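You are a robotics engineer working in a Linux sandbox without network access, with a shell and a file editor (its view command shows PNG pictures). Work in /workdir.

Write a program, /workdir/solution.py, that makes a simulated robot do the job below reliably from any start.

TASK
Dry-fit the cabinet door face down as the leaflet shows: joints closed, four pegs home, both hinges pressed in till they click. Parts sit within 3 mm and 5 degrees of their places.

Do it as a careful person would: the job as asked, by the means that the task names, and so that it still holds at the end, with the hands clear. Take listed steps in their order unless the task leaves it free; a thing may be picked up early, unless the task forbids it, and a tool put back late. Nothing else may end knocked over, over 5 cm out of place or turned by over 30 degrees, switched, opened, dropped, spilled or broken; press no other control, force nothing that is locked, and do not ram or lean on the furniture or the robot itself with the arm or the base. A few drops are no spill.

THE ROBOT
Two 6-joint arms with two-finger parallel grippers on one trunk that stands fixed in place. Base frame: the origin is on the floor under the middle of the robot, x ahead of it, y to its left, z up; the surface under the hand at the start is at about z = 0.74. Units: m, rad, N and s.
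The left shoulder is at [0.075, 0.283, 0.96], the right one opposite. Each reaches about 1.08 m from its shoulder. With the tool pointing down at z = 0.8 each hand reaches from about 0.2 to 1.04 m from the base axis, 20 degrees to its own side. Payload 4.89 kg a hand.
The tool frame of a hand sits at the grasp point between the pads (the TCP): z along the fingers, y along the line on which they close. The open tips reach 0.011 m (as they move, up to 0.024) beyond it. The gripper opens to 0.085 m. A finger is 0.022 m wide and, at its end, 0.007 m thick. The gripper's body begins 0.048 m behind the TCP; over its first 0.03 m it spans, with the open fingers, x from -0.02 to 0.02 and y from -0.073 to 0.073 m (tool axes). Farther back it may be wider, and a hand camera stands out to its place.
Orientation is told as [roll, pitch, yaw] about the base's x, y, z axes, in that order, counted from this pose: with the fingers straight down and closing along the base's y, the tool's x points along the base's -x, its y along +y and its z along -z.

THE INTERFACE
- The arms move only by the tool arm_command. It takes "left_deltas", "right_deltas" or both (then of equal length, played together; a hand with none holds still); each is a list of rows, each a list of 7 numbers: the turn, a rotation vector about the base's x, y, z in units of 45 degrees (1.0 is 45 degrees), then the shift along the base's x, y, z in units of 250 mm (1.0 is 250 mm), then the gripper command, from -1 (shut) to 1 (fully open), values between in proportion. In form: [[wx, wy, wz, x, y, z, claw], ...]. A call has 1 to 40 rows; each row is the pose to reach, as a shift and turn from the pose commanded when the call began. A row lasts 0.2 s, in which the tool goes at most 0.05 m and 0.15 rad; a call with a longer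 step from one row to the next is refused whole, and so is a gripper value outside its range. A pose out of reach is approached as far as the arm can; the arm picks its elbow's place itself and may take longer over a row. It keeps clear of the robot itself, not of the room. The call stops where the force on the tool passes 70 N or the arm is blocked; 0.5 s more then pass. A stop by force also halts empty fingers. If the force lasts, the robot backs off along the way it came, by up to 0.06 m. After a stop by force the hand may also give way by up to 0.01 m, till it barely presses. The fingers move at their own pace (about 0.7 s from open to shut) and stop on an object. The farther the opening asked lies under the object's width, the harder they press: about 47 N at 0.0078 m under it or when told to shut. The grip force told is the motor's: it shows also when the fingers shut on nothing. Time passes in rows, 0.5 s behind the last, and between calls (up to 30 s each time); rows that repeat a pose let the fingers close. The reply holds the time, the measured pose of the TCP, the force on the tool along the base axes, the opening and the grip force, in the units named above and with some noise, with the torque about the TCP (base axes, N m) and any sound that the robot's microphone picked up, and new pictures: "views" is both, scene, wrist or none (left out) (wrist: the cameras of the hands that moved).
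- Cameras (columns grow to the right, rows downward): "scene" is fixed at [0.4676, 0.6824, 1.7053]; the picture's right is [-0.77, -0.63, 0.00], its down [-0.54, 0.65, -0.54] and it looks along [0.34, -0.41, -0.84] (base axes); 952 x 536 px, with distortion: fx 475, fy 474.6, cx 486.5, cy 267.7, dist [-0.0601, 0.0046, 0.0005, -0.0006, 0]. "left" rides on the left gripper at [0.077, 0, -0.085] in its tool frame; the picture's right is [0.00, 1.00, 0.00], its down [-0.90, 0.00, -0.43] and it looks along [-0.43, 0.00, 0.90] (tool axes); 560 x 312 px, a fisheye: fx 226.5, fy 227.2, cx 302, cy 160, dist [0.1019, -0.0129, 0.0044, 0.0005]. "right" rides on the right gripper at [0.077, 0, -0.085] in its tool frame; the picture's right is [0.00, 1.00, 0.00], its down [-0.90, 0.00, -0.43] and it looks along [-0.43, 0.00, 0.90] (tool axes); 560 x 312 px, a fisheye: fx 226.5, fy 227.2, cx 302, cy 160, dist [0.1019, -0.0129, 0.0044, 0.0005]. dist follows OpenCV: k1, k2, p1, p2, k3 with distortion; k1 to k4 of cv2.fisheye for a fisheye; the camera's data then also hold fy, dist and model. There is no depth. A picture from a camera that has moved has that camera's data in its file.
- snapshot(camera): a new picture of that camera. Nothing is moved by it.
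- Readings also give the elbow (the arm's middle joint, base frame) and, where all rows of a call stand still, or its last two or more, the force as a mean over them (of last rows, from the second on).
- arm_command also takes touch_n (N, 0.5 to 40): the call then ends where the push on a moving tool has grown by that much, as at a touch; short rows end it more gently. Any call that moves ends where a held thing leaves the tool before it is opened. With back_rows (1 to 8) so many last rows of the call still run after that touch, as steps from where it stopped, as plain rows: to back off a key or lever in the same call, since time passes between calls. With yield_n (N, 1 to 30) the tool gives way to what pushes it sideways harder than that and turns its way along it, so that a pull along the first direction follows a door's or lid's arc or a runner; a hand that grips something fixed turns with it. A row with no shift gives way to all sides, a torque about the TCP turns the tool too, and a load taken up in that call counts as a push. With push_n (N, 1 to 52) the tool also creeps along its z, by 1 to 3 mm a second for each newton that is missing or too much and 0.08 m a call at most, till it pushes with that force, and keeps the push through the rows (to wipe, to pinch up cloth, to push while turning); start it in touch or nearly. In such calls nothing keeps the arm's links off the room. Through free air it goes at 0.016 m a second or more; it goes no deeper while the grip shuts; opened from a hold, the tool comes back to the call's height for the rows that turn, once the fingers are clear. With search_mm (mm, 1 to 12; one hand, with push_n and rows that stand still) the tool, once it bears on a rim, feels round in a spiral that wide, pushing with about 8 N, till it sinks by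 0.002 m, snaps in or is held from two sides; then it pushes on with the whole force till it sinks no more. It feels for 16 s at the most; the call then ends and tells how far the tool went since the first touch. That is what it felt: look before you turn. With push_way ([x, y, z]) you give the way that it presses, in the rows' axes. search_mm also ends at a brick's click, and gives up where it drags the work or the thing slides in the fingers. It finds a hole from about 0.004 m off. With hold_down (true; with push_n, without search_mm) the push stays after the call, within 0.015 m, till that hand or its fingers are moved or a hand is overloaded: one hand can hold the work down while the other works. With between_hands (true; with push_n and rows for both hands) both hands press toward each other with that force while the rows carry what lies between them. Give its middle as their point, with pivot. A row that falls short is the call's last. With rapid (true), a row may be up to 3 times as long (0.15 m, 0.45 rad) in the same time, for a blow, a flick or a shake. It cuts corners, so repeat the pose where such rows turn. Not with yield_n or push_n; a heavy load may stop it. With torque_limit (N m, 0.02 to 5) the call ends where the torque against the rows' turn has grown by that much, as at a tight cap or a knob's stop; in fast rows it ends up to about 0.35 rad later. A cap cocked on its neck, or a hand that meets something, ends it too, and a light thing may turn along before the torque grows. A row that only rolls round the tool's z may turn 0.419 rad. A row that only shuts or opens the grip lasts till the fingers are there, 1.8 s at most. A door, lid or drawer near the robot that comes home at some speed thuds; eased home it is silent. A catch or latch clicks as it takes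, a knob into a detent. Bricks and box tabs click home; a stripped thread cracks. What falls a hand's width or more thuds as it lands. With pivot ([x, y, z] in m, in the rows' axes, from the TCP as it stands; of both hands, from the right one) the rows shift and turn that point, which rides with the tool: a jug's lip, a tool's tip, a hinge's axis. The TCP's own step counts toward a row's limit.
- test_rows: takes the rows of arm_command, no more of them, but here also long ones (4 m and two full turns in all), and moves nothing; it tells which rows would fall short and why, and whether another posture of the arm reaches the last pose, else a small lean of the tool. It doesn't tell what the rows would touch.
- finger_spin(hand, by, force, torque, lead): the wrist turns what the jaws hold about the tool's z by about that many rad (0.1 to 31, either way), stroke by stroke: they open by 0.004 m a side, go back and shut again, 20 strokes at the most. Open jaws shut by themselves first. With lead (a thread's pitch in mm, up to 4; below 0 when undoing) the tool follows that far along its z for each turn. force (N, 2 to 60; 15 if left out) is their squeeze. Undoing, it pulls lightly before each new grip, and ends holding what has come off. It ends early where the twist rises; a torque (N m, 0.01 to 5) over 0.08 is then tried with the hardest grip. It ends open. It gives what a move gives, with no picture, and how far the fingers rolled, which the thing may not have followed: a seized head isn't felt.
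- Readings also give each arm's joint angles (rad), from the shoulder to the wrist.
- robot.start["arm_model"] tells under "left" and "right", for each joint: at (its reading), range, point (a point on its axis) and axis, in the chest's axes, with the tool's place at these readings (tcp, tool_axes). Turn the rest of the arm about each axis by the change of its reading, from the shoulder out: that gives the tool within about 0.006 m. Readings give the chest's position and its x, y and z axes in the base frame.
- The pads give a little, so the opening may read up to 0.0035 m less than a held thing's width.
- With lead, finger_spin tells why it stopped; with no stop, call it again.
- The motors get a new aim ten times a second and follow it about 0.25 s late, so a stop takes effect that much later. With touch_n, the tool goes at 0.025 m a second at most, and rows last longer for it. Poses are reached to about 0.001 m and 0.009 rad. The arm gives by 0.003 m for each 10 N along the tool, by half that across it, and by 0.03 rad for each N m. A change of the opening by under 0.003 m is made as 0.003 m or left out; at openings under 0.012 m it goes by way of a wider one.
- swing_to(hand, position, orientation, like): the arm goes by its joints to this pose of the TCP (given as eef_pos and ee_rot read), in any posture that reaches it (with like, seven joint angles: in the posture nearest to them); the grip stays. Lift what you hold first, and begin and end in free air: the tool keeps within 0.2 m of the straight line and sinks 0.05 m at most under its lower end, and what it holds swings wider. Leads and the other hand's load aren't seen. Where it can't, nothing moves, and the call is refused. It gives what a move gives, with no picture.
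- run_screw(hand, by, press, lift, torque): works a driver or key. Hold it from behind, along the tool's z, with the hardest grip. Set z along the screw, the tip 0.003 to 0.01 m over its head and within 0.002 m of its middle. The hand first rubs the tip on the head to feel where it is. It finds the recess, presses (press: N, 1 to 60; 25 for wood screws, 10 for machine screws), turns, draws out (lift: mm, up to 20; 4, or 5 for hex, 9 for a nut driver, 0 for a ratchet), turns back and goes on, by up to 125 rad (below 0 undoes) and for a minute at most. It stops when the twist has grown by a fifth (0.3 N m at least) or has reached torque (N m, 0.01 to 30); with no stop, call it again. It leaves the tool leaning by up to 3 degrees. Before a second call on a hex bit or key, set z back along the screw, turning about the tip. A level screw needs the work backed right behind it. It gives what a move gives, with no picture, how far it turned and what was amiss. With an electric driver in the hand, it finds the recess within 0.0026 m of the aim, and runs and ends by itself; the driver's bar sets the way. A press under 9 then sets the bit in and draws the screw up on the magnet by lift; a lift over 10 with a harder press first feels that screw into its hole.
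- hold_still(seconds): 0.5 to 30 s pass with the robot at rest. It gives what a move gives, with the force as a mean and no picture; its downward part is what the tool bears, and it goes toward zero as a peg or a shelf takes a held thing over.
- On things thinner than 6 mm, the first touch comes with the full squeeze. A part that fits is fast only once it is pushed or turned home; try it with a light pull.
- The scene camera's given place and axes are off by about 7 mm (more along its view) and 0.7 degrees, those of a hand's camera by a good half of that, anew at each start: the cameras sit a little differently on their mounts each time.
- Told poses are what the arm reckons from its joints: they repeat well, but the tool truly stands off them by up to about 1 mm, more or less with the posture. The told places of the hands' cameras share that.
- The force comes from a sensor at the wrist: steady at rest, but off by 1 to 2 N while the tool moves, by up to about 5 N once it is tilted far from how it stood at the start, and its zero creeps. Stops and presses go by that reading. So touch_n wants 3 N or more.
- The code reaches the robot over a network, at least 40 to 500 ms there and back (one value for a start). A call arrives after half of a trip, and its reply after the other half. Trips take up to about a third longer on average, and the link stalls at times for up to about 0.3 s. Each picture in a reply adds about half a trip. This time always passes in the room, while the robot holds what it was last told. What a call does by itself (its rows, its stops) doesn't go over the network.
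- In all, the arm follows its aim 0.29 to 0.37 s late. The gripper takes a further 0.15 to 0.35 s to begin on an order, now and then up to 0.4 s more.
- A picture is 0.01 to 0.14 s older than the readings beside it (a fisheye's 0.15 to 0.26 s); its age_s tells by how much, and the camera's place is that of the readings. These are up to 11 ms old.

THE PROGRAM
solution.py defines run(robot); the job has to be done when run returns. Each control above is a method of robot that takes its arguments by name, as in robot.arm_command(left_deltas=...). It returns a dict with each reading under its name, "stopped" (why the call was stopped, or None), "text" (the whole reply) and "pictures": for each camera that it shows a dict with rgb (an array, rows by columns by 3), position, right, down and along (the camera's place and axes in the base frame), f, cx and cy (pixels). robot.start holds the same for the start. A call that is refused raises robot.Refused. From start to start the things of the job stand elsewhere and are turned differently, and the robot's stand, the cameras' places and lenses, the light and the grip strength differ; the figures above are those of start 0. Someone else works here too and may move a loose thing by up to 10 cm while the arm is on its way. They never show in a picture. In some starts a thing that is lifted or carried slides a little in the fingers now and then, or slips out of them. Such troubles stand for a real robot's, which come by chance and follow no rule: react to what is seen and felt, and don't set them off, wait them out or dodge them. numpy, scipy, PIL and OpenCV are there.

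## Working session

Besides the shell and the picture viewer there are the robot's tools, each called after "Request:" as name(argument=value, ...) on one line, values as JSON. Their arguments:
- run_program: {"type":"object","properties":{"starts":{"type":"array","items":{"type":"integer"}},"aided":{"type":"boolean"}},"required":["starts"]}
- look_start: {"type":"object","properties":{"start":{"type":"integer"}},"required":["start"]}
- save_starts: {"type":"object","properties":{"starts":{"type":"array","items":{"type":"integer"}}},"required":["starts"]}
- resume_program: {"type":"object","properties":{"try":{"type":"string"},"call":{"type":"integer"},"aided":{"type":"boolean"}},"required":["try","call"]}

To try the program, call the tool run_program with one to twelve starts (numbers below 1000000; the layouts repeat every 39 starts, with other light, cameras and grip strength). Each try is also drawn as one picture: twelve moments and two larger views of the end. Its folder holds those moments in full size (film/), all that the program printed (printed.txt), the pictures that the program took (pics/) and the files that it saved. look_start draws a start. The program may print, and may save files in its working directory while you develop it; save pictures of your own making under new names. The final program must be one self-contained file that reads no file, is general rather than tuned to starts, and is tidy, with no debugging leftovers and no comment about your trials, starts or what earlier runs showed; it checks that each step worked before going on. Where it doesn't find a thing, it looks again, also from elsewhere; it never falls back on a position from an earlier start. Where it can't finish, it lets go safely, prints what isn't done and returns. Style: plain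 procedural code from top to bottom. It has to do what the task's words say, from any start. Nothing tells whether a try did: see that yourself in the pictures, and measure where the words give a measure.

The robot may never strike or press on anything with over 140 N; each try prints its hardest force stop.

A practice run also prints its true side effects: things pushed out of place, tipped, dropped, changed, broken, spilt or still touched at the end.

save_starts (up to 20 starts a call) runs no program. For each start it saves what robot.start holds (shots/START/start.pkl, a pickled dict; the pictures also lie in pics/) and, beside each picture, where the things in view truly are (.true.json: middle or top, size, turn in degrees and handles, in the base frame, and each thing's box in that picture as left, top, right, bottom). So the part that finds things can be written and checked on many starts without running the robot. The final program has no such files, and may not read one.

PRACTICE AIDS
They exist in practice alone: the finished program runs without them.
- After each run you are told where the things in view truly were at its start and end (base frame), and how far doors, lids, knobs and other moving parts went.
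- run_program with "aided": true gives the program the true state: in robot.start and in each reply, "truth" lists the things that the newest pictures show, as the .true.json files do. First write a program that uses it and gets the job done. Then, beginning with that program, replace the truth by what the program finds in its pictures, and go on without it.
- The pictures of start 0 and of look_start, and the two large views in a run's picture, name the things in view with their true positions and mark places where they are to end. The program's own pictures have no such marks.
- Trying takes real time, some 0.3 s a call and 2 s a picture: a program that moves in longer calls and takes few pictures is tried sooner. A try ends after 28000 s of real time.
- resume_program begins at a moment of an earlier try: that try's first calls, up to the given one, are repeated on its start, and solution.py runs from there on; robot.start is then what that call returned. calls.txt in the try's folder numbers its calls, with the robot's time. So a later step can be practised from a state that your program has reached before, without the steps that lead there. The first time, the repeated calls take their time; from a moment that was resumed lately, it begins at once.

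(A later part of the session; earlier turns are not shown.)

```bash
cd /workdir; ls; ls src dev; wc -l src/*; cat build.py
```

```text
build.py
dev
pics
runs
shots
solution.py
src
start0
dev:
collect.py
crop.py
dbg.py
exp_drop.py
explib.py
geo1.py
geo2.py
geo3.py
mock.py
mont.py
mos.py
motion0.py
p_peg.py
plot_layouts.py
sub.py
surveys.py
t_cal.py
t_common.py
t_conf.py
t_drop.py
t_drop2.py
t_fing.py
t_fl.py
t_gap.py
t_hand.py
t_hinge.py
t_id.py
t_ident.py
t_model.py
t_pad.py
t_pad2.py
t_peg.py
t_pegs.py
t_plan.py
t_shift.py
t_spot.py
t_stand.py
t_v.py
t_why.py
t_x.py
vis0.py

src:
a_base.py
b_vision.py
c_room.py
d_motion.py
e_plan.py
f_find.py
g_handle.py
h_steps.py
z_run.py
  118 src/a_base.py
  528 src/b_vision.py
  101 src/c_room.py
  140 src/d_motion.py
  121 src/e_plan.py
  212 src/f_find.py
  142 src/g_handle.py
  420 src/h_steps.py
   59 src/z_run.py
 1841 total
"""python3 build.py [final | CHECKPOINT.pkl]"""
import glob,sys,base64,os
src="".join(open(f).read() for f in sorted(glob.glob('/workdir/src/[a-z]_*.py')))
arg=sys.argv[1] if len(sys.argv)>1 else ''
if arg=='final':
    src="".join(l for l in src.splitlines(True) if not l.rstrip().endswith('# DBG'))
else:
    src+=open('/workdir/dev/dbg.py').read()+"RESUME = %r\nMAX_TROUBLES = %s\nSLIP = %s\n"%(base64.b64encode(open(arg,"rb").read()) if arg else None,os.environ.get("MT",3),os.environ.get("SLIP",0))
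open('/workdir/solution.py','w').write(src);compile(src,'s','exec');print(len(src.splitlines()),'lines')
```

```bash
cd /workdir; cat src/a_base.py src/b_vision.py
```

```text
"""Dry-fit the beadboard cabinet door: rails, planks, plain stile, pegs, hinges."""
import cv2
import numpy as np
from scipy.spatial.transform import Rotation

X, Y, Z = np.eye(3)
DEG = np.pi / 180
TABLE = 0.74
BOARD = TABLE + 0.009
SIDE = {"left": 1, "right": -1}

# A wooden part's frame lies in the middle of its top face, y along it, the grooved or
# mortised side towards -x. A peg's lies in its middle, z along it. A hinge's lies in its
# middle, z up the arm, x towards the narrow side of the flange.
WOOD = {"hinge stile": (0.150, 0.150, 0.019),  # half length without and with tenons, thickness
        "plain stile": (0.150, 0.150, 0.019),
        "rail": (0.076, 0.104, 0.019),
        "plank": (0.099, 0.107, 0.012)}
COUNT = {"hinge stile": 1, "plain stile": 1, "rail": 2, "plank": 3, "hinge": 2, "peg": 4}
FLANGE = [(-0.0183, -0.0305), (-0.003, -0.031), (0.0182, -0.0168),
          (0.0182, 0.0168), (-0.003, 0.031), (-0.0183, 0.0305)]
BOXES = {"hinge stile": [((-0.025, -0.15, -0.019), (0.025, 0.15, 0))],
         "plain stile": [((-0.025, -0.15, -0.019), (0.025, 0.15, 0))],
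         "rail": [((-0.025, -0.076, -0.019), (0.025, 0.076, 0)),
                  ((-0.015, -0.104, -0.0125), (0.015, 0.104, -0.0065))],
         "plank": [((-0.025, -0.107, -0.012), (0.025, 0.107, 0))],
         "hinge": [((-0.016, -0.016, -0.039), (0.016, 0.016, -0.027)),
                   ((-0.0185, -0.03, -0.027), (0, 0.03, -0.025)),
                   ((0, -0.02, -0.027), (0.0185, 0.02, -0.025)),
                   ((-0.003, -0.009, -0.025), (0.01, 0.009, 0.039))],
         "peg": [((-0.004, -0.004, -0.02), (0.004, 0.004, 0.02))]}

state = {}     # the robot, the openings that its hands were last told, and the place of the door
aims = {}      # the poses that the hands were last told
readings = {}  # the robot's newest readings
parts = []     # the parts found: kind, pose, and whether they are placed in the door


class Trouble(Exception):
    """A step did not go as it should."""


# ---------------------------------------------------------------- geometry

def turn(vector):
    return Rotation.from_rotvec(vector).as_matrix()


def turn_vector(R):
    return Rotation.from_matrix(R).as_rotvec()


def unit(v):
    return v / (np.linalg.norm(v, axis=-1, keepdims=True) + 1e-12)


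def wrap(angle):
    return (angle + np.pi) % (2 * np.pi) - np.pi


def frame(position=(0, 0, 0), yaw=0.0, pitch=0.0, roll=0.0):
    T = np.eye(4)
    T[:3, :3] = Rotation.from_euler("xyz", [roll, pitch, yaw]).as_matrix()
    T[:3, 3] = position
    return T


def inverse(T):
    return np.linalg.inv(T)


def apply(T, points):
    return np.asarray(points) @ T[:3, :3].T + T[:3, 3]


def apply_all(poses, points):
    return points @ poses[..., :3, :3].swapaxes(-1, -2) + poses[..., None, :3, 3]


def dot(a, b):
    return (a * b).sum(-1)


def shifted(T, by):
    return frame(by) @ T


def turned(T, vector):
    T = T.copy()
    T[:3, :3] = turn(vector) @ T[:3, :3]
    return T


def yaw_of(T):
    return np.arctan2(-T[0, 1], T[1, 1])


def lean_of(T):
    return np.arccos(np.clip(T[2, 2], -1, 1))


def flat(T, z):
    return frame([T[0, 3], T[1, 3], z], yaw_of(T))


def lattice(low, high, gap):
    lines = [np.linspace(a, b, int((b - a) / gap) + 2) for a, b in zip(low, high)]
    return np.stack(np.meshgrid(*lines), -1).reshape(-1, len(low))


def body(kind):
    return np.vstack([lattice(low, high, 0.026) for low, high in BOXES[kind]])


def inside(part, points, margin):
    q = apply(inverse(part["pose"]), points)
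    return np.any([((q > np.subtract(low, margin)) & (q < np.add(high, margin))).all(-1)
                   for low, high in BOXES[part["kind"]]], axis=0)

# ---------------------------------------------------------------- cameras

mounts = {}  # for each hand, its camera's true pose as seen from the TCP in the camera's told axes


def camera(view):
    return view["told"] @ mounts[view["hand"]]


def bend(view, angle):
    k, a = view["dist"], angle * angle
    return angle * (1 + a * (k[0] + a * (k[1] + a * (k[2] + a * k[3]))))


def project(view, points):
    q = apply(inverse(camera(view)), points)
    off = np.hypot(q[..., 0], q[..., 1]) + 1e-12
    scale = bend(view, np.minimum(np.arctan2(off, q[..., 2]), 1.6)) / off
    return q[..., :2] * scale[..., None] * view["focus"] + view["centre"]


def rays(view, pixels):
    q = (pixels - view["centre"]) / view["focus"]
    off = np.linalg.norm(q, axis=-1, keepdims=True) + 1e-12
    angles = np.linspace(0, 1.6, 800)
    angle = np.interp(off, bend(view, angles), angles)
    return np.concatenate([q / off * np.sin(angle), np.cos(angle)], -1) @ camera(view)[:3, :3].T


def sample(image, pixels, how=cv2.INTER_LINEAR):
    pixels = pixels.astype(np.float32)
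    return cv2.remap(image, pixels[..., 0], pixels[..., 1], how)


def fingertip(opening):
    """How far the fingertips stand out beyond the TCP."""
    return np.sqrt(0.0575 ** 2 - (opening / 2 - 0.0055) ** 2) - 0.033


def make_view(hand, picture, tool, opening):
    """A picture with its camera, and for each pixel how far it is from fingers and rim."""
    told = tool.copy()
    axes = np.array([picture["right"], picture["down"], picture["along"]]).T
    told[:3, :3] = Rotation.from_matrix(axes).as_matrix()
    mounts.setdefault(hand, frame(apply(inverse(told), picture["position"])))
    view = {"hand": hand, "told": told, "tool": tool, "dist": picture["dist"],
            "focus": np.array([picture["f"], picture["fy"]]),
            "centre": np.array([picture["cx"], picture["cy"]]),
            "image": cv2.GaussianBlur(picture["rgb"].astype(np.float32), (0, 0), 0.6)}
    free = np.zeros(view["image"].shape[:2], np.uint8)
    cv2.circle(free, tuple(int(c) for c in view["centre"]), 278, 1, -1)
    free[:1], free[:, -1:], free[-10:] = 0, 0, 0
    inner, tip = opening / 2, fingertip(opening)
    pad = [(0.011, inner, tip), (0.011, inner + 0.008, tip),
           (0.011, inner, tip - 0.04), (0.011, inner + 0.017, tip - 0.04)]
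    links = [(0.018, inner - 0.004, tip - 0.038), (0.018, inner + 0.032, tip - 0.044),
             (0.02, 0.003, -0.07), (0.02, 0.064, -0.07)]
    for side in (-1, 1):
        for shape in (pad, links):
            corners = [(sx * x, side * y, z) for x, y, z in shape for sx in (-1, 1)]
            hull = cv2.convexHull(project(view, apply(tool, corners)).astype(np.int32))
            cv2.fillConvexPoly(free, hull, 0)
    view["room"] = cv2.distanceTransform(free, cv2.DIST_L2, 3)
    view["tint"] = peg_tint(view["image"])
    return view


def greyness(rgb, wood):
    """Blue in excess of what wood of the given colour has; steel stands out in it."""
    return rgb[..., 2] - rgb[..., 0] * wood[..., 2] / (wood[..., 0] + 1)


def peg_tint(rgb):
    """How much more purple, and darker, a colour is; a peg stands out in it, even in shade."""
    return np.log(np.maximum(rgb, 0) + 8) @ np.float32([1.9, -4.1, 1.9])


# ---------------------------------------------------------------- outlines of the parts
# A row holds a point of an edge, the normal of its face, and the way out of that face.

def edge(a, b, normal, count):
    a, b = np.array(a, float), np.array(b, float)
    steps = (np.arange(count)[:, None] + 1) / (count + 1)
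    tail = np.r_[normal, np.cross(unit(b - a), normal)]
    return np.hstack([a + steps * (b - a), np.tile(tail, (count, 1))])


def ring(corners, normal, counts):
    """The edges of a face whose corners run anticlockwise about its normal."""
    ends = zip(corners, np.roll(corners, -1, axis=0), counts)
    return np.vstack([edge(a, b, normal, n) for a, b, n in ends])


def oblong(x0, x1, y0, y1, z, counts):
    return ring([(x0, y0, z), (x1, y0, z), (x1, y1, z), (x0, y1, z)], Z, counts)


def hole(x, y, z, radius, count):
    angle = np.arange(count) * 2 * np.pi / count
    out = np.c_[np.cos(angle), np.sin(angle), 0 * angle]
    return np.hstack([[x, y, z] + radius * out, np.tile(Z, (count, 1)), -out])


def make_outlines():
    stile = [oblong(-0.025, 0.025, -0.15, 0.15, 0, (12, 28, 12, 28))]
    stile += [hole(-0.013, s * 0.125, 0, 0.0038, 10) for s in (-1, 1)]
    bores = [hole(0.0025, s * 0.07, 0, 0.0173, 20) for s in (-1, 1)]
    bores += [hole(-0.007, y, 0, 0.0038, 6) for y in (-0.0925, -0.0475, 0.0475, 0.0925)]
    rail = [oblong(-0.025, 0.025, -0.076, 0.076, 0, (12, 24, 12, 24))]
    rail += [oblong(-0.015, 0.015, 0.078, 0.104, -0.0065, (0, 4, 0, 4)),
             oblong(-0.015, 0.015, -0.104, -0.078, -0.0065, (0, 4, 0, 4))]
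    rail += [hole(0, s * 0.088, -0.0065, 0.0042, 8) for s in (-1, 1)]
    plank = [oblong(-0.025, 0.025, -0.099, 0.099, 0, (16, 24, 16, 24))]
    arm = [(0.0095, -0.009), (0.0095, 0.009), (-0.0028, 0.008), (-0.0028, -0.008)]
    hinge = [ring([(*a, z), (*b, z), (*b, 0.039), (*a, 0.039)], normal, (4 * (z < -0.015), 16, 8, 16))
             for a, b, normal, z in zip(arm, np.roll(arm, -1, 0), (X, Y, -X, -Y), (-0.018, -0.012, -0.011, -0.012))]
    hinge += [ring([(x, y, -0.025) for x, y in FLANGE], Z, (5, 9, 2, 9, 5, 16)),
              oblong(-0.001, 0.0095, -0.0077, 0.0077, 0.039, (4, 4, 4, 4))]
    pads = []  # of the open hand, in the tool's frame
    for s in (-1, 1):
        a, b, c, d = [(0.0097, s * 0.049, 0.009), (0.0097, s * 0.042, 0.009),
                      (-0.0095, s * 0.042, 0.009), (-0.0095, s * 0.042, -0.028)]
        for start, end, normal in ((b, a, X), (c, b, -s * Y), (d, c, -s * Y)):
            pads.append(edge(*(start, end)[::-s], normal, 8))
    return {"hinge stile": np.vstack(stile + bores), "plain stile": np.vstack(stile), "pads": np.vstack(pads),
            "rail": np.vstack(rail), "plank": np.vstack(plank), "hinge": np.vstack(hinge)}


OUTLINES = make_outlines()


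def peg_outline(eye, low, high):
    """The flanks and ends of a peg's length between two heights, for an eye in the peg's frame."""
    front = unit(eye * [1, 1, 0])
    side = np.cross(Z, front)
    ends = np.array([low + 0.0008, high - 0.0008])[:, None] * Z
    rows = [edge(*(ends + s * 0.004 * side)[::s], front, 8) for s in (-1, 1)]
    for end, z in ((-1, low), (1, high)):
        away = front * (-1 if (eye[2] - z) * end > 0 else 1)
        for angle in np.linspace(-0.8, 0.8, 6):
            out = away * np.cos(angle) + side * np.sin(angle)
            point = 0.0044 * out + z * Z if abs(z) < 0.02 else 0.0036 * out + end * 0.0196 * Z
            normal = unit(eye - point)
            rim = unit(np.cross(np.cross(Z, out), normal))
            rows.append([np.r_[point, normal, rim * np.sign(rim @ (out + end * Z * abs(normal @ front)))]])
    return np.vstack(rows)


def outline(part, view):
    """The points of a part's outline that the view shows, their edges' ways, their ways out,
    and, where the flank under them shows as well, the points at its foot."""
    T = view["tool"] if part["kind"] == "pads" else part["pose"]
    eye = apply(inverse(T), camera(view)[:3, 3])
    rows = peg_outline(eye, part.get("sunk", 0) - 0.02, 0.02) if part["kind"] == "peg" else OUTLINES[part["kind"]]
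    shown = (unit(eye - rows[:, :3]) * rows[:, 3:6]).sum(1) > 0.25
    if part["kind"] == "hinge":  # only steel that faces upwards looks grey
        shown &= rows[:, 3:6] @ T[2, :3] > 0.62
    if part["kind"] != "pads":
        shown &= sample(view["room"], project(view, apply(T, rows[:, :3]))[None])[0] > 4
    for other in parts if part.get("placed") and part["kind"] in WOOD else []:
        if other is not part and other["placed"]:  # joints hide edges
            shown &= ~inside(other, apply(T, rows[:, :3]), 0.002 if other["kind"] in WOOD else 0.005)
    point, normal, out = np.hsplit(rows[shown], 3)
    near = dot(eye - point, out) > 0
    if part["kind"] == "hinge":  # its rounded edges look grey farther down
        point[:, 2] -= near * (normal[:, 2] > 0.9) * np.where(point[:, 2] > 0, 0.004, 0.0017)
    foot = point.copy()
    if part["kind"] in WOOD:
        rim = (abs(point[:, 0]) > 0.0249) | (abs(point[:, 1]) > 0.149)
        foot[rim & near, 2] = -WOOD[part["kind"]][2]
    return apply(T, point), np.cross(normal, out) @ T[:3, :3].T, out @ T[:3, :3].T, apply(T, foot)


# ---------------------------------------------------------------- fitting outlines to pictures

def find_edges(part, view, reach):
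    """For each point of the outline in view, the nearest clear edge within reach (pixels)."""
    point, along, out, foot = outline(part, view)
    if not len(point):
        return None
    pixel = project(view, point)
    tangent = unit(project(view, point + 1e-4 * along) - pixel)
    across = tangent[:, ::-1] * [1, -1]
    across *= np.sign(((project(view, point + 1e-4 * out) - pixel) * across).sum(1))[:, None]
    steps = np.arange(-reach - 1, reach + 1.01, 0.25)
    line = np.vstack([pixel, project(view, foot)])[:, None] + steps[:, None] * np.tile(across, (2, 1))[:, None]
    profile = np.mean([sample(view["image"], line + k * np.tile(tangent, (2, 1))[:, None], cv2.INTER_CUBIC)
                       for k in (-1, 0, 1)], axis=0)
    drop = (profile[:, :-4] - profile[:, 4:]) / (profile.mean((1, 2))[:, None, None] + 25)
    if part["kind"] == "hinge":
        around = sample(view["image"], (pixel + 7 * across)[None])[0]
        slope = 2.5 * greyness(drop, np.median(around, axis=0))
    else:
        expected = (drop.sum(2) > 0) == (part["kind"] in WOOD)  # wood is light, pegs and pads are dark
        slope = np.linalg.norm(drop, axis=2) * np.where(expected, 1, 0.5)
    steps, slope = steps[2:-2], np.mean(np.vsplit(slope, 2), axis=0)
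    peaks = (slope[:, 1:-1] >= slope[:, 2:]) & (slope[:, 1:-1] > slope[:, :-2])
    merit = peaks * slope[:, 1:-1] * np.exp(-0.5 * (steps[1:-1] / (0.6 * reach)) ** 2)
    row, best = np.arange(len(point)), merit.argmax(1) + 1
    before, peak, after = (slope[row, best + k] for k in (-1, 0, 1))
    offset = steps[best] + 0.25 * np.clip((after - before) / (4 * peak - 2 * before - 2 * after + 1e-9), -1, 1)
    found = pixel + offset[:, None] * across
    plane = unit(np.cross(rays(view, found - tangent), rays(view, found + tangent)))
    return point, plane, np.clip(peak / 0.1, 0, 1) * (merit.max(1) > 0.015), offset


def agreement(part, views):
    """The share of a part's outline that the views confirm, and the number of points judged."""
    found = [f for f in (find_edges(part, view, 3) for view in views) if f]
    good = np.concatenate([[]] + [f[2] * (abs(f[3]) < 1.2) for f in found])
    return good.sum() / max(len(good) + 1, 12 * len(views), 1), len(good)


def fit(group, views, reaches=(5, 3, 2, 1.5), give=0.0003, calibrate=False):
    """Move the parts till their outlines lie on the edges seen. Their height and lean stay
    within about give (m); with calibrate the mount of the views' camera is fitted as well."""
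    first = [part["pose"].copy() for part in group]
    size = 6 * len(group) + 6
    stiff = 1 / np.array([0.02, 0.02, give, 12 * give, 12 * give, 0.3]) ** 2
    for reach in np.repeat(reaches, 2):
        H, g = np.zeros((size, size)), np.zeros(size)
< truncated lines 341-371 >
...yaw=roll * DEG) for z, lean, roll in
                 ((0.012, 104, 0), (0.039, 0, 0), (0.016, 96, 180), (0.0195, 99, 124), (0.0195, 99, -124))]
REST["peg"] = [frame([0, 0, 0.004], 0, -90 * DEG), frame([0, 0, 0.02])]
HOLDER_DEPTH = 0.013


def mosaic(views, level):
    """The views laid onto a level: rows along x, columns along y."""
    x, y = np.meshgrid(*(np.arange(a, b, CELL) for a, b in zip(*AREA)), indexing="ij")
    points = np.dstack([x, y, np.full_like(x, level)])
    total = 0
    for view in views:
        pixels = project(view, points)
        far = np.linalg.norm(points - camera(view)[:3, 3], axis=2)
        weight = np.clip(sample(view["room"], pixels) / 15 - 0.4, 0, 1) ** 2 * (0.35 / far) ** 12
        total = total + np.dstack([sample(view["image"], pixels), np.ones_like(x)]) * weight[..., None]
    total = total + 1e-5 * cv2.GaussianBlur(total, (0, 0), 8) + 1e-9 * total.mean((0, 1)) + 1e-20  # fills what is unseen
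    return (total[..., :3] / total[..., 3:]).astype(np.float32)


def patch(image, x, y, half_x, half_y):
    """At each cell, the mean over an oblong that lies at (x, y) from it."""
    size = (2 * round(half_y / CELL) + 1, 2 * round(half_x / CELL) + 1)
    return np.roll(cv2.blur(image, size), (-round(x / CELL), -round(y / CELL)), (0, 1))


def likeness(kind, light, grey):
    """How much each cell looks like the middle of an unturned part of this kind."""
    if kind in WOOD:
        half = WOOD[kind][0]
        drops = [patch(light, s * 0.02, t * half / 2, 0.002, half / 2 - 0.004)
                 - patch(light, s * 0.03, t * half / 2, 0.002, half / 2 - 0.004)
                 for s in (-1, 1) for t in (-1, 1)]
        for t in (-1, 1):
            if kind == "rail":
                drops.append(patch(light, 0, t * 0.096, 0.01, 0.004) - patch(light, 0, t * 0.112, 0.01, 0.002))
                drops += [patch(light, s * 0.02, t * 0.07, 0.002, 0.002)
                          - patch(light, s * 0.022, t * 0.086, 0.002, 0.006) for s in (-1, 1)]
            else:
                drops.append(patch(light, 0, t * (half - 0.006), 0.018, 0.002)
                             - patch(light, 0, t * (half + 0.008), 0.018, 0.004))
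            if kind == "hinge stile":
                drops.append(patch(light, 0, t * 0.03, 0.014, 0.01) - patch(light, 0.002, t * 0.07, 0.01, 0.01))
    elif kind == "standing hinge":
        drops = [patch(grey, -0.011, s * 0.02, 0.004, 0.004) - patch(grey, x, s * y, 0.002, 0.004)
                 for s in (-1, 1) for x, y in ((-0.026, 0.02), (-0.011, 0.04), (0.016, 0.03))]
        drops.append(patch(grey, 0.006, 0, 0.008, 0.012) - patch(grey, -0.026, 0, 0.002, 0.02))
    else:
        arm = [patch(grey, x, 0, 0.01, 0.004) - patch(grey, x, s * 0.016, 0.01, 0.002)
               for x in (-0.028, -0.004) for s in (-1, 1)]
        drops = arm + [patch(grey, -0.03, 0, 0.004, 0.004) - patch(grey, -0.05, 0, 0.004, 0.006),
                       patch(grey, 0.03, 0, 0.004, 0.012) - patch(grey, 0.052, 0, 0.002, 0.012)]
        drops += [patch(grey, 0.028, s * 0.014, 0.004, 0.004) - patch(grey, -0.01, s * 0.02, 0.01, 0.004) for s in (-1, 1)]
    drops = np.tanh(np.array(drops) / 0.2)
    return 0.7 * drops.mean(0) + 0.3 * drops.min(0)


def summits(score, least, yaw=None):
    """The places (x, y, yaw) where a score peaks, best first."""
    i, j = np.nonzero((score == cv2.dilate(score, np.ones((15, 15)))) & (score > least))
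    places = np.c_[AREA[0][0] + i * CELL, AREA[0][1] + j * CELL, 0 * i if yaw is None else yaw[i, j]]
    return places[np.argsort(-score[i, j])]


def spot(kinds, views):
    """For each kind, the likeliest places."""
    rgb = mosaic(views, BOARD + 0.016) + 8
    images = np.log(rgb.mean(2)), np.log(rgb[..., 2] / rgb[..., 0])
    rows, columns, _ = rgb.shape
    side = int(np.hypot(rows, columns)) + 2
    best = {kind: np.full((2, rows, columns), -1.0) for kind in kinds}
    for degrees in range(0, 180, 3):
        M = cv2.getRotationMatrix2D((columns / 2, rows / 2), -degrees, 1)
        M[:, 2] += (side - columns) / 2, (side - rows) / 2
        askew = [cv2.warpAffine(image, M, (side, side), borderMode=cv2.BORDER_REPLICATE) for image in images]
        for kind in kinds:
            for flip in (1, -1) if "hinge" in kind and kind not in WOOD else (1,):
                score = likeness(kind, *(image[::flip, ::flip] for image in askew))[::flip, ::flip]
                score = cv2.warpAffine(score, M, (columns, rows), flags=cv2.WARP_INVERSE_MAP)
                best[kind][1][score > best[kind][0]] = (degrees + 90 - 90 * flip) * DEG
                best[kind][0] = np.maximum(best[kind][0], score)
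    return {kind: summits(score, 0.2, yaw) for kind, (score, yaw) in best.items()}


def ground(point):
    """The height of what a loose part rests on at a point: the door, the board or the table."""
    point = np.r_[point[:2], BOARD + 0.015]
    on_door = any(inside(part, point, 0.001) for part in parts if part["placed"] and part["kind"] in WOOD)
    return BOARD + 0.019 if on_door else float(floor(point))


def guesses(shape, x, y, yaw):
    """Poses that a part spotted at this place may have."""
    below = ground([x, y])
    if shape in WOOD:
        top = BOARD + WOOD[shape][2]
        leans = [(0, 0, 0), (0, 12, 0), (0, -12, 0), (0, 0, 4), (0, 0, -4)]
        if state["overviews"] > 1:  # it may have fallen onto another part
            leans += [(0.019, 0, 0), (0.01, 0, 6), (0.01, 0, -6), (0.01, 22, 0), (0.01, -22, 0)]
        flips = (0, np.pi) if "stile" in shape else (0,)
        return [frame([x, y, top + z], yaw + flip, a * DEG, b * DEG) for z, a, b in leans for flip in flips]
    if shape == "standing hinge":
        return [frame([x, y, below + 0.039], yaw + a * DEG) for a in (0, -20, 20, 180)]
    lying = [rest for rest in REST["hinge"] if lean_of(rest) > 1]
    ledges = [frame([x, y, max(below, BOARD) - 0.0045], yaw, a * DEG, b * DEG) @ rest  # partly over an edge
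              for rest in lying[:2] for a, b in ((8, 0), (-8, 0), (-3, 11), (-3, -11))]
    return [frame([x, y, below], yaw) @ rest for rest in lying] + ledges


def leaning_guesses(x, y, yaw, support):
    """Poses in which a hinge spotted at this place would lie lowest, where it leans on something."""
    tilts = np.array([frame(pitch=a * DEG, roll=b * DEG) for a in range(-42, 43, 7) for b in range(-32, 33, 8)])
    points, found = np.vstack([lattice(*box, 0.009) for box in BOXES["hinge"]]), []
    for rest in REST["hinge"]:
        for dx, dy in ((0, 0), (0.008, 0), (-0.008, 0), (0, 0.008), (0, -0.008)):
            poses = frame([x + dx, y + dy, 0], yaw) @ tilts @ frame(-rest[:3, 3]) @ rest
            touching = apply_all(poses, points)
            poses[:, 2, 3] = (support[cell_of(touching)] - touching[..., 2]).max(1)
            found.append(poses[apply_all(poses, np.array([[0, 0, -0.01]]))[:, 0, 2].argmin()])
    return [pose for pose in found if lean_of(pose @ inverse(resting("hinge", pose))) > 10 * DEG]


def nearest_views(views, point, count):
    usable = [v for v in views if sample(v["room"], project(v, point[None])[None])[0, 0] > 15]
    return sorted(usable, key=lambda v: np.linalg.norm(camera(v)[:3, 3] - point))[:count]


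def nearest_rest(kind, pose):
    return max(REST[kind], key=lambda T: T[2, :3] @ pose[2, :3])


def resting(kind, pose):
    """The nearest pose in which a part rests on a level top."""
    rest = nearest_rest(kind, pose)
    up = pose[:3, :3] @ rest[2, :3]
    level = turned(pose, unit(np.cross(up, Z)) * np.arccos(np.clip(up[2], -1, 1)))
    level[2, 3] = ground(pose[:3, 3]) + rest[2, 3]
    return level


def recognise(kind, poses, views):
    """The best fit of a part that begins at one of the poses, with its agreement."""
    found = []
    for pose in poses:
        near = nearest_views(views, pose[:3, 3], 4)
        part = {"kind": kind, "placed": False, "pose": pose, "level": False}
        fit([part], near, (5, 3), give=0.001)
        fit([part], near, (3, 2, 1.5), give=0.01 if kind in WOOD else 0.003)
        level = dict(part, pose=resting(kind, part["pose"]), level=True)
        off = part["pose"] @ inverse(level["pose"])
        if lean_of(off) > 2 * DEG or abs((part["pose"] - level["pose"])[2, 3]) > 0.003:
            found.append(dict(part, score=agreement(part, near)[0]))
        fit([level], near, give=1e-5)
        found.append(dict(level, score=agreement(level, near)[0]))
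    for part in found:
        points, back_up = apply(part["pose"], body(kind)), part["pose"][2, 0]
        if kind in WOOD:
            part["score"] -= 0.2 * ((points[:, 2] - floor(points.mean(0))).min() < -0.003)
        else:
            part["score"] -= 0.2 * ((points[:, 2] - floor(points)).min() < -0.005)
            part["score"] -= 0.3 * (abs(back_up) > 0.75 and (screw_evidence(part, near) > 0.08) == (back_up > 0))
    return max(found, key=lambda part: part["score"] + (0.05 if kind in WOOD else 0.1) * part["level"])


def screw_evidence(hinge, views):
    """How much darker the upper face of a lying hinge's arm is where its front has two screws."""
    y, z = np.meshgrid(np.linspace(-0.002, 0.002, 5), np.linspace(-0.003, 0.003, 7))
    x = 0 * y + (0.0095 if hinge["pose"][2, 0] > 0 else -0.0028)
    dips = []
    for view in views:
        pixels = [project(view, apply(hinge["pose"], np.dstack([x, y, z + at]))) for at in (0.002, 0.024, 0.013, 0.033)]
        if all(sample(view["room"], p).min() > 2 for p in pixels):
            dark = [np.log(sample(view["image"], p).mean((1, 2)).min() + 8) for p in pixels]
            dips.append((dark[2] + dark[3] - dark[0] - dark[1]) / 2)
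    return np.mean(dips) if dips else 0


def groove_evidence(rail, views):
    """Above zero where the views show the dark groove on the side that the rail's pose says."""
    votes = [0]
    for view in views:
        eye = apply(inverse(rail["pose"]), camera(view)[:3, 3])
        side = np.sign(eye[0])
        y, z = np.meshgrid(np.linspace(-0.06, 0.06, 25), np.linspace(-0.003, -0.016, 14))
        pixels = project(view, apply(rail["pose"], np.dstack([0 * y + side * 0.025, y, z])))
        seen = (sample(view["room"], pixels) > 3).all(0)
        if abs(eye[0]) > 0.05 and seen.sum() > 8:
            light = np.log(sample(view["image"], pixels, cv2.INTER_CUBIC)[:, seen].mean((1, 2)) + 8)
            dip = min(light[:4].max(), light[-4:].max()) - light[4:10].min()
            along = unit(pixels[0, -1] - pixels[0, 0])
            size = abs((pixels[0, 12] - pixels[-1, 12]) @ [along[1], -along[0]])
            votes.append(-side * min(dip - 0.06, 0.2) * np.clip(size - 4, 0, 3))
    return sum(votes)


# ---------------------------------------------------------------- finding pegs by their tint

def spot_pegs(views):
    """The places that show a small patch of the pegs' tint, at the height of the board or the door."""
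    patches = []
    for level in (BOARD + 0.004, BOARD + 0.024):
        tint = cv2.GaussianBlur(peg_tint(mosaic(views, level)), (0, 0), 1)
        patches.append(cv2.GaussianBlur(cv2.morphologyEx(tint, cv2.MORPH_TOPHAT, np.ones((9, 9))), (0, 0), 1.5))
    return summits(np.maximum(*patches), 0.03)


def peg_seats():
    """The poses of pegs in the holder and in the door."""
    return state["holder"] + [stile["pose"] @ place for stile, place in free_holes("peg")]


def peg_terrain(without=None):
    """The height of what may hide a peg, and of what it may rest on."""
    cover = terrain(without)
    support = cover.copy()
    for seat in peg_seats():
        cv2.circle(support, [int(c) for c in cell_of(seat[:3, 3])[::-1]], 2, seat[2, 3] - 0.02, -1)
    if not state["holder"]:  # it may be anywhere, then
        cover = np.maximum(cover, BOARD + HOLDER_DEPTH)
    return cover, support


def peg_poses(tries, support):
    """The poses of pegs that rest on their support, for rows of x, y, yaw and lean."""
    x, y, yaw, lean = tries.T
    poses = np.tile(np.eye(4), (len(tries), 1, 1))
    poses[:, :3, :3] = Rotation.from_euler("yz", np.c_[-lean, yaw]).as_matrix()
    poses[:, :2, 3] = np.c_[x, y]
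    points = apply_all(poses, np.outer(np.linspace(-0.02, 0.02, 11), Z))
    poses[:, 2, 3] = (support[cell_of(points)] - points[..., 2]).max(1) + 0.004 * np.sin(lean)
    return poses


def peg_evidence(poses, views, cover):
    """For each pose, how well the views show the pegs' tint all along it, but not beside or beyond it."""
    points = apply_all(poses, np.outer([-0.016, -0.008, 0, 0.008, 0.016, -0.0245, 0.0245], Z))
    total = count = 0
    for view in views:
        ray = unit(camera(view)[:3, 3] - points)
        across = np.cross(poses[:, None, :3, 2], ray)
        pixels = [project(view, points + side * 0.0085 * unit(across)) for side in (0, -1, 1)]
        on, left, right = (sample(view["tint"], p) for p in pixels)
        seen = sample(view["room"], pixels[0]) > 3
        for up in (0.003, 0.01, 0.02):
            above = points + ray * up / ray[..., 2:]
            seen &= above[..., 2] > cover[cell_of(above)]
        seen[:, 5:] &= np.linalg.norm(across[:, 5:], axis=2) > 0.5
        total = total + seen * np.clip((on - 0.5 * (left + right) - 0.3 * abs(left - right)) / 0.3, -0.5, 1)
        count = count + seen
    mean = total[:, :5].sum(1) / (count[:, :5].sum(1) + 2)
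    weakest = ((total[:, :5] + mean[:, None] / 2) / (count[:, :5] + 0.5)).min(1)
    return (mean + weakest) / 2 - 0.35 * np.maximum(0, total[:, 5:] / (count[:, 5:] + 0.3)).sum(1)


def recognise_peg(x, y, views, cover, support):
    """The best fit of a standing, lying or leaning peg near a place."""
    near = nearest_views(views, np.array([x, y, BOARD + 0.015]), 5) or views[-1:]
    chance, found = np.random.default_rng(0), []
    for lean, count, leaning in ((0, 600, 0), (90, 1500, 0), (55, 1500, 1)):
        tries = chance.uniform(-1, 1, (count, 4)) * [0.016, 0.016, np.pi * (lean > 0), 0.5 * leaning]
        tries += [x, y, 0, lean * DEG]
        for spread in (1, 0.5, 0.25, 0.12, 0):
            scores = peg_evidence(peg_poses(tries, support), near, cover)
            best = tries[np.argsort(-scores)[:6]]
            steps = spread * chance.normal(size=(150, 4)) * [0.004, 0.004, 0.25 * (lean > 0), 0.2 * leaning]
            tries = np.vstack([best, np.repeat(best, 25, 0) + steps])
        found.append({"kind": "peg", "placed": False, "pose": peg_poses(best, support)[0],
                      "score": scores.max() - 0.1 * leaning})
    standing = found[0]  # its outline is clear as well, and tells its place more exactly
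    x, y, z = standing["pose"][:3, 3]
    standing["sunk"] = np.clip(cover[cell_of(np.array([x, y]))] - z + 0.02, 0, 0.016)
    fit([standing], near, (3, 2, 1.5), give=1e-5)
    standing["score"] = (standing["score"] + agreement(standing, near)[0] - 0.1) / 2
    if abs(x - apply(state["place"], [BOARD_FRONT, 0, 0])[0]) < 0.009:  # that edge has the same tint
        standing["score"] -= 0.15
    return max(found, key=lambda peg: peg["score"]) if state["holder"] else standing
```

```bash
cd /workdir; sed -n 215,262p src/b_vision.py; cat src/c_room.py src/d_motion.py
```

```text
def fit(group, views, reaches=(5, 3, 2, 1.5), give=0.0003, calibrate=False):
    """Move the parts till their outlines lie on the edges seen. Their height and lean stay
    within about give (m); with calibrate the mount of the views' camera is fitted as well."""
    first = [part["pose"].copy() for part in group]
    size = 6 * len(group) + 6
    stiff = 1 / np.array([0.02, 0.02, give, 12 * give, 12 * give, 0.3]) ** 2
    for reach in np.repeat(reaches, 2):
        H, g = np.zeros((size, size)), np.zeros(size)
        for i, part in enumerate(group):
            T, own = part["pose"], np.arange(6 * i, 6 * i + 6)
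            H[own, own] += 1e16 if part["kind"] == "pads" else stiff
            g[own] += stiff * np.r_[T[:3, 3] - first[i][:3, 3], turn_vector(T[:3, :3] @ first[i][:3, :3].T)]
            for view in views:
                found = find_edges(part, view, reach)
                if not found:
                    continue
                point, plane, strength, offset = found
                C = camera(view)
                ray = point - C[:3, 3]
                pull = plane * view["focus"][0] / np.linalg.norm(ray, axis=1)[:, None]
                J = np.hstack([pull, np.cross(point - T[:3, 3], pull),
                               -pull @ C[:3, :3], -np.cross(ray, pull) @ C[:3, :3]])
                weight = strength / (1 + (offset / (0.3 * reach)) ** 2)
                index = np.r_[own, size - 6:size]
                H[np.ix_(index, index)] += J.T @ (J * weight[:, None])
                g[index] += J.T @ (weight * (pull * ray).sum(1))
        H[-6:, -6:] += np.eye(6) * (1e4 if calibrate else 1e16)
        step = -np.linalg.solve(H, g).reshape(-1, 6)
        for part, s in zip(group, step):
            part["pose"] = turned(shifted(part["pose"], s[:3]), s[3:])
        if calibrate:
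            mounts[views[0]["hand"]] = mounts[views[0]["hand"]] @ frame(step[-1, :3], *step[-1, :2:-1])


# ---------------------------------------------------------------- finding parts from above

AREA, CELL = ((0.53, -0.62), (1.17, 0.86)), 0.002
REST = {kind: [frame([0, 0, WOOD[kind][2]])] for kind in WOOD}  # how parts lie on a level top
REST["hinge"] = [frame([0, 0, z], 0, -lean * DEG) @ frame(yaw=roll * DEG) for z, lean, roll in
                 ((0.012, 104, 0), (0.039, 0, 0), (0.016, 96, 180), (0.0195, 99, 124), (0.0195, 99, -124))]
REST["peg"] = [frame([0, 0, 0.004], 0, -90 * DEG), frame([0, 0, 0.02])]
HOLDER_DEPTH = 0.013


def mosaic(views, level):
    """The views laid onto a level: rows along x, columns along y."""
    x, y = np.meshgrid(*(np.arange(a, b, CELL) for a, b in zip(*AREA)), indexing="ij")
    points = np.dstack([x, y, np.full_like(x, level)])


# ---------------------------------------------------------------- reach and free room

DOWN = np.diag([-1.0, 1, -1, 1])  # the tool's axes when it points straight down
BOARD_FRONT = -0.3  # from the door's place
CORNER, SHAPE = np.array([0.45, -0.7]), (400, 825)
LEVELS = TABLE + 0.0005 + np.r_[np.arange(0, 0.1, 0.004), np.arange(0.1, 0.31, 0.015)]


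def backed(T, by):
    return T @ frame([0, 0, -by])


def posture(hand, tools):
    """For poses of the tool: the arm's stretch and heading, the last joint's angle, and
    points along the underside of the wrist's housing."""
    x, z = tools[..., :3, 0], tools[..., :3, 2]
    wrist = tools[..., :3, 3] - 0.242 * z
    out = wrist - [0.06, 0.42 * SIDE[hand], 0.96]
    swerve = np.arcsin(np.minimum(1, 0.134 / np.hypot(out[..., 0], out[..., 1])))
    heading = np.arctan2(out[..., 1], out[..., 0]) + SIDE[hand] * swerve
    across = np.stack([-np.sin(heading), np.cos(heading), 0 * heading], -1)
    link = unit(np.cross(z, across))
    arm = out - 0.1 * link
    stretch = np.sqrt(dot(arm, arm) - dot(arm, across) ** 2)
    roll = np.arctan2(dot(np.cross(link, x), z), -dot(x, link))
    housing = [wrist - 0.1 * link - 0.06 * Z + SIDE[hand] * s * across for s in (-0.05, 0, 0.05, 0.1, 0.15, 0.2)]
    return stretch, heading, roll, np.stack(housing, -2)


def hand_points(opening):
    """Points on the fingers, the camera and the wrist, in the tool's frame."""
    inner, tip = opening / 2, fingertip(max(0, opening - 0.012))
    fingers = [(0.011, inner, tip), (0.011, inner + 0.008, tip), (0.011, inner + 0.012, tip - 0.018),
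               (0.011, inner + 0.017, tip - 0.036), (0.019, inner + 0.032, tip - 0.044), (0.02, 0.07, -0.06)]
    points = [(s * x, t * y, z) for x, y, z in fingers for s in (-1, 0, 1) for t in (-1, 1)]
    points += [(x, y, z) for x in (0.06, 0.095) for y in (-0.025, 0, 0.025) for z in (-0.078, -0.12)]
    for radius, z in ((0.042, -0.08), (0.048, -0.13), (0.062, -0.19), (0.066, -0.25)):
        points += [(radius * np.cos(a), radius * np.sin(a), z) for a in np.arange(12) * 30 * DEG]
    return np.array(points)


def floor(points):
    """The height of the board or the table under the points."""
    x, y, _ = np.moveaxis(apply(inverse(state["place"]), points), -1, 0)
    table = np.where((x > BOARD_FRONT - 0.03) & (abs(y) < 0.6), TABLE, 0)
    return np.where((x > BOARD_FRONT) & (x < 0.05) & (abs(y) < 0.44), BOARD, table)


def fixtures():
    """The fence, the leaflet that leans back behind it, and the pegs' holder, as posed boxes."""
    fence = (0.025, -0.156, -0.02), (0.045, 0.156, -0.005)
    steps = [((0.064 + 0.008 * k, -0.212, -0.03), (0.27, 0.212, -0.012 + 0.0165 * k)) for k in range(17)]
    holder = (-0.0175, -0.019, -0.02), (0.0175, 0.019, HOLDER_DEPTH - 0.02)
    return ([(state["place"], fence)] + [(state["leaflet"], box) for box in steps]
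            + [(T, holder) for T in state["holder"]])


def height_map(without=None, more=()):
    """For each cell, the height of the highest thing that stands there."""
    boxes = [(part["pose"], box) for part in parts if part is not without for box in BOXES[part["kind"]]]
    solids = [apply(T, lattice(*box, 1)) for T, box in boxes + fixtures() + list(more)]
    top = np.zeros(SHAPE, np.float32)
    for corners in sorted(solids, key=lambda c: c[:, 2].max()):
        cells = np.rint((corners[:, :2] - CORNER) / CELL).astype(np.int32)
        cv2.fillConvexPoly(top, cv2.convexHull(cells[:, ::-1].copy()), corners[:, 2].max())
    return top


def cell_of(points):
    cell = np.clip(np.rint((points[..., :2] - CORNER) / CELL).astype(int), 0, np.subtract(SHAPE, 1))
    return cell[..., 0], cell[..., 1]


def terrain(without=None):
    """For each cell, the height at which something that falls there comes to rest."""
    points = np.r_[CORNER, 0] + CELL * np.moveaxis(np.indices((*SHAPE, 1))[..., 0], 0, -1)
    return cv2.erode(np.maximum(height_map(without), floor(points)), np.ones((3, 3)))


def room_map(without=None, more=()):
    """For each level and cell, the distance across to the nearest thing that stands higher."""
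    top = height_map(without, more)
    return CELL * np.array([cv2.distanceTransform(np.uint8(top < z), cv2.DIST_L2, 3) for z in LEVELS])


def clearance(room, points):
    """The least distance of each set of points from the things in the room."""
    level = np.maximum(0, np.searchsorted(LEVELS, points[..., 2]) - 1)
    return room[(level, *cell_of(points))].min(-1)


def strain(hand, tools, room, points):
    """How awkward poses of the tool are: 0 if free and easy, infinite if blocked or out of reach."""
    stretch, _, roll, housing = posture(hand, tools)
    points = np.concatenate([apply_all(tools, points), housing], -2)
    gap = clearance(room, points)
    above = ((points[..., 2] - floor(points)).min(-1) > 0.0005) & (tools[..., 2, 2] < -0.55)
    cost = (np.maximum(0, 0.014 - gap) / 0.006) ** 2 + (np.maximum(0, stretch - 0.76) / 0.035) ** 2
    return np.where((gap > 0) & above & (stretch < 0.803) & (abs(roll) < 2.85), cost, np.inf)


# ---------------------------------------------------------------- moving the arms

def tool(hand):
    return frame(readings[hand + "_eef_pos"], *readings[hand + "_ee_rot"][::-1]) @ DOWN


def force(hand):
    return np.array(readings[hand + "_contact_force"])


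def miss(hand, goal):
    """How far the tool is from a pose, a turn counted on a lever of 0.1 m."""
    off = inverse(goal) @ tool(hand)
    return max(np.linalg.norm(off[:3, 3]), 0.1 * np.linalg.norm(turn_vector(off[:3, :3])))


def between(hand, start, goal, step=0.045):
    """Poses from start to goal; the tool turns about the vertical the way that the wrist allows."""
    ends = []
    for T in (start, goal):
        lean = unit(np.cross(-Z, T[:3, 2])) * np.arccos(np.clip(-T[2, 2], -1, 1))
        x, heading = -turn(-lean) @ T[:3, 0], posture(hand, T)[1]
        ends.append(np.r_[T[:3, 3], lean[:2], heading + wrap(np.arctan2(x[1], x[0]) - heading)])
    way = ends[1] - ends[0]
    count = int(max(np.linalg.norm(way[:3]) / step, np.linalg.norm(way[3:]) / 0.13)) + 1
    return [turned(frame(s[:3], s[5]) @ DOWN, [s[3], s[4], 0]) for s in np.linspace(*ends, count + 1)[1:]]


def follow(hand, poses, **options):
    """Lead the tool through the poses. Tells whether it was stopped on the way."""
    claw = 2 * state[hand] / 0.085 - 1
    while poses:
        start = aims[hand]
        turns = [turn_vector(T[:3, :3] @ start[:3, :3].T) for T in poses[:40]]
        count = next((i for i, t in enumerate(turns) if np.linalg.norm(t) > 2.5), len(turns))
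        rows = [[*t / (45 * DEG), *(T[:3, 3] - start[:3, 3]) / 0.25, claw] for t, T in zip(turns[:count], poses)]
        reply = state["robot"].arm_command(**{hand + "_deltas": rows}, **options)
        readings.update(reply)
        state["sounds"] += str(reply.get("heard", ""))
        aims[hand] = tool(hand) if reply["stopped"] else poses[count - 1]
        trace(hand, reply, len(rows), options)  # DBG
        if "left the tool" in str(reply["stopped"]):
            state["held"] = None
            raise Trouble("a part slipped out of the %s hand" % hand)
        if reply["stopped"]:
            return True
        poses = poses[count:]
    return False


def move(hand, goal, step=0.045, **options):
    return follow(hand, between(hand, aims[hand], goal, step), **options)


def nudge(hand, shift, step=0.045, **options):
    return move(hand, shifted(aims[hand], shift), step, **options)


def line_up(hand, goal, point):
    """Correct the tool's pose till a point that it holds (tool axes) is where it would be at goal."""
    for _ in range(3):
        twist = turn_vector(goal[:3, :3] @ tool(hand)[:3, :3].T)
        twist *= abs(twist) > 0.0055  # the wrist turns in steps of half a degree
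        off = apply(goal, point) - apply(turned(tool(hand), twist), point)
        log("line up", (off * 1000).round(1), (twist * 1000).round())  # DBG
        if twist.any() or np.linalg.norm(off) > 0.0004:
            move(hand, shifted(turned(aims[hand], twist), 0.7 * off))
        else:
            break


def grip(hand, opening):
    state[hand] = opening
    follow(hand, [aims[hand]] * 2)


def sweep(hand, stops):
    """Go through free air by way of some poses, and come to rest at the last."""
    poses = [T for a, b in zip([aims[hand]] + stops, stops) if not np.allclose(a, b) for T in between(hand, a, b)]
    if follow(hand, poses + [stops[-1]] * 2):
        raise Trouble("the %s hand was stopped on its way" % hand)
    if miss(hand, stops[-1]) > 0.0015:
        aims[hand] = tool(hand)
        move(hand, stops[-1])
    if miss(hand, stops[-1]) > 0.004:
        aims[hand] = tool(hand)
        raise Trouble("the %s hand did not get where it was sent" % hand)


def fly(hand, goal):
    """Rise above everything on the table and go straight to a pose up there."""
    sweep(hand, [shifted(aims[hand], max(0, 0.98 - aims[hand][2, 3]) * Z), goal])


def park(hand):
    fly(hand, frame([0.52, 0.55 * SIDE[hand], 1.06]) @ DOWN)


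def use(hand):
    """Get the other hand out of the way."""
    if state["working"] not in (hand, None):
        park(state["working"])
    state["working"] = hand


def travel(hand, goal, load=None):
    """Bring the tool to a pose in free air by the lowest way that keeps clear of everything."""
    use(hand)
    start, room = aims[hand], room_map(load)
    points = hand_points(max(state[hand], readings[hand + "_width"]))
    if load:
        points = np.vstack([points, apply(inverse(load["grasp"]), body(load["kind"]))])
    routes = []
    for lift in (0, 0.02, 0.045, 0.08, 0.14):
        for lane in (np.inf, -0.06, -0.13, -0.2) + (() if load else (-0.28,)):  # loads stay over the table
            height = min(max(start[2, 3], goal[2, 3]), 0.86) + lift
            ups = [shifted(T, max(0, height - T[2, 3]) * Z) for T in (start, goal)]
            pulls = [max(0, T[0, 3] - state["place"][0, 3] - lane) for T in ups]
            stops = [start, ups[0], *(shifted(T, -by * X) for T, by in zip(ups, pulls)), ups[1], goal]
            legs = [(a, b) for a, b in zip(stops, stops[1:]) if not np.allclose(a, b)] or [(goal, goal)]
            path = np.array([start] + [T for a, b in legs for T in between(hand, a, b, 0.015)])
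            stretch, _, roll, housing = posture(hand, path)
            swept = np.concatenate([apply_all(path, points), housing], -2)
            across = swept[path[:, 2, 3] > height - 0.001] - 0.008 * Z
            gap = clearance(room, across).min() if across[..., 2].min() > BOARD else 0
            cost = 200 * max(0, 0.015 - gap) + 2 * (clearance(room, swept).min() <= 0) + 3 * lift + np.mean(pulls)
            routes.append((cost + 100 * max(0, stretch.max() - 0.805) + 5 * (abs(roll).max() > 3), stops[1:]))
        if min(cost for cost, _ in routes) < 3 * lift + 0.1:
            break
    cost, stops = min(routes, key=lambda route: route[0])
    if cost > 0.7: log("awkward travel", hand, start[:3, 3], goal[:3, 3], round(cost, 2))  # DBG
    sweep(hand, stops)


def picture(hand):
    shot = state["robot"].snapshot(camera=hand)["pictures"][hand]
    keep(hand, shot)  # DBG
    return make_view(hand, shot, tool(hand), readings[hand + "_width"])
```

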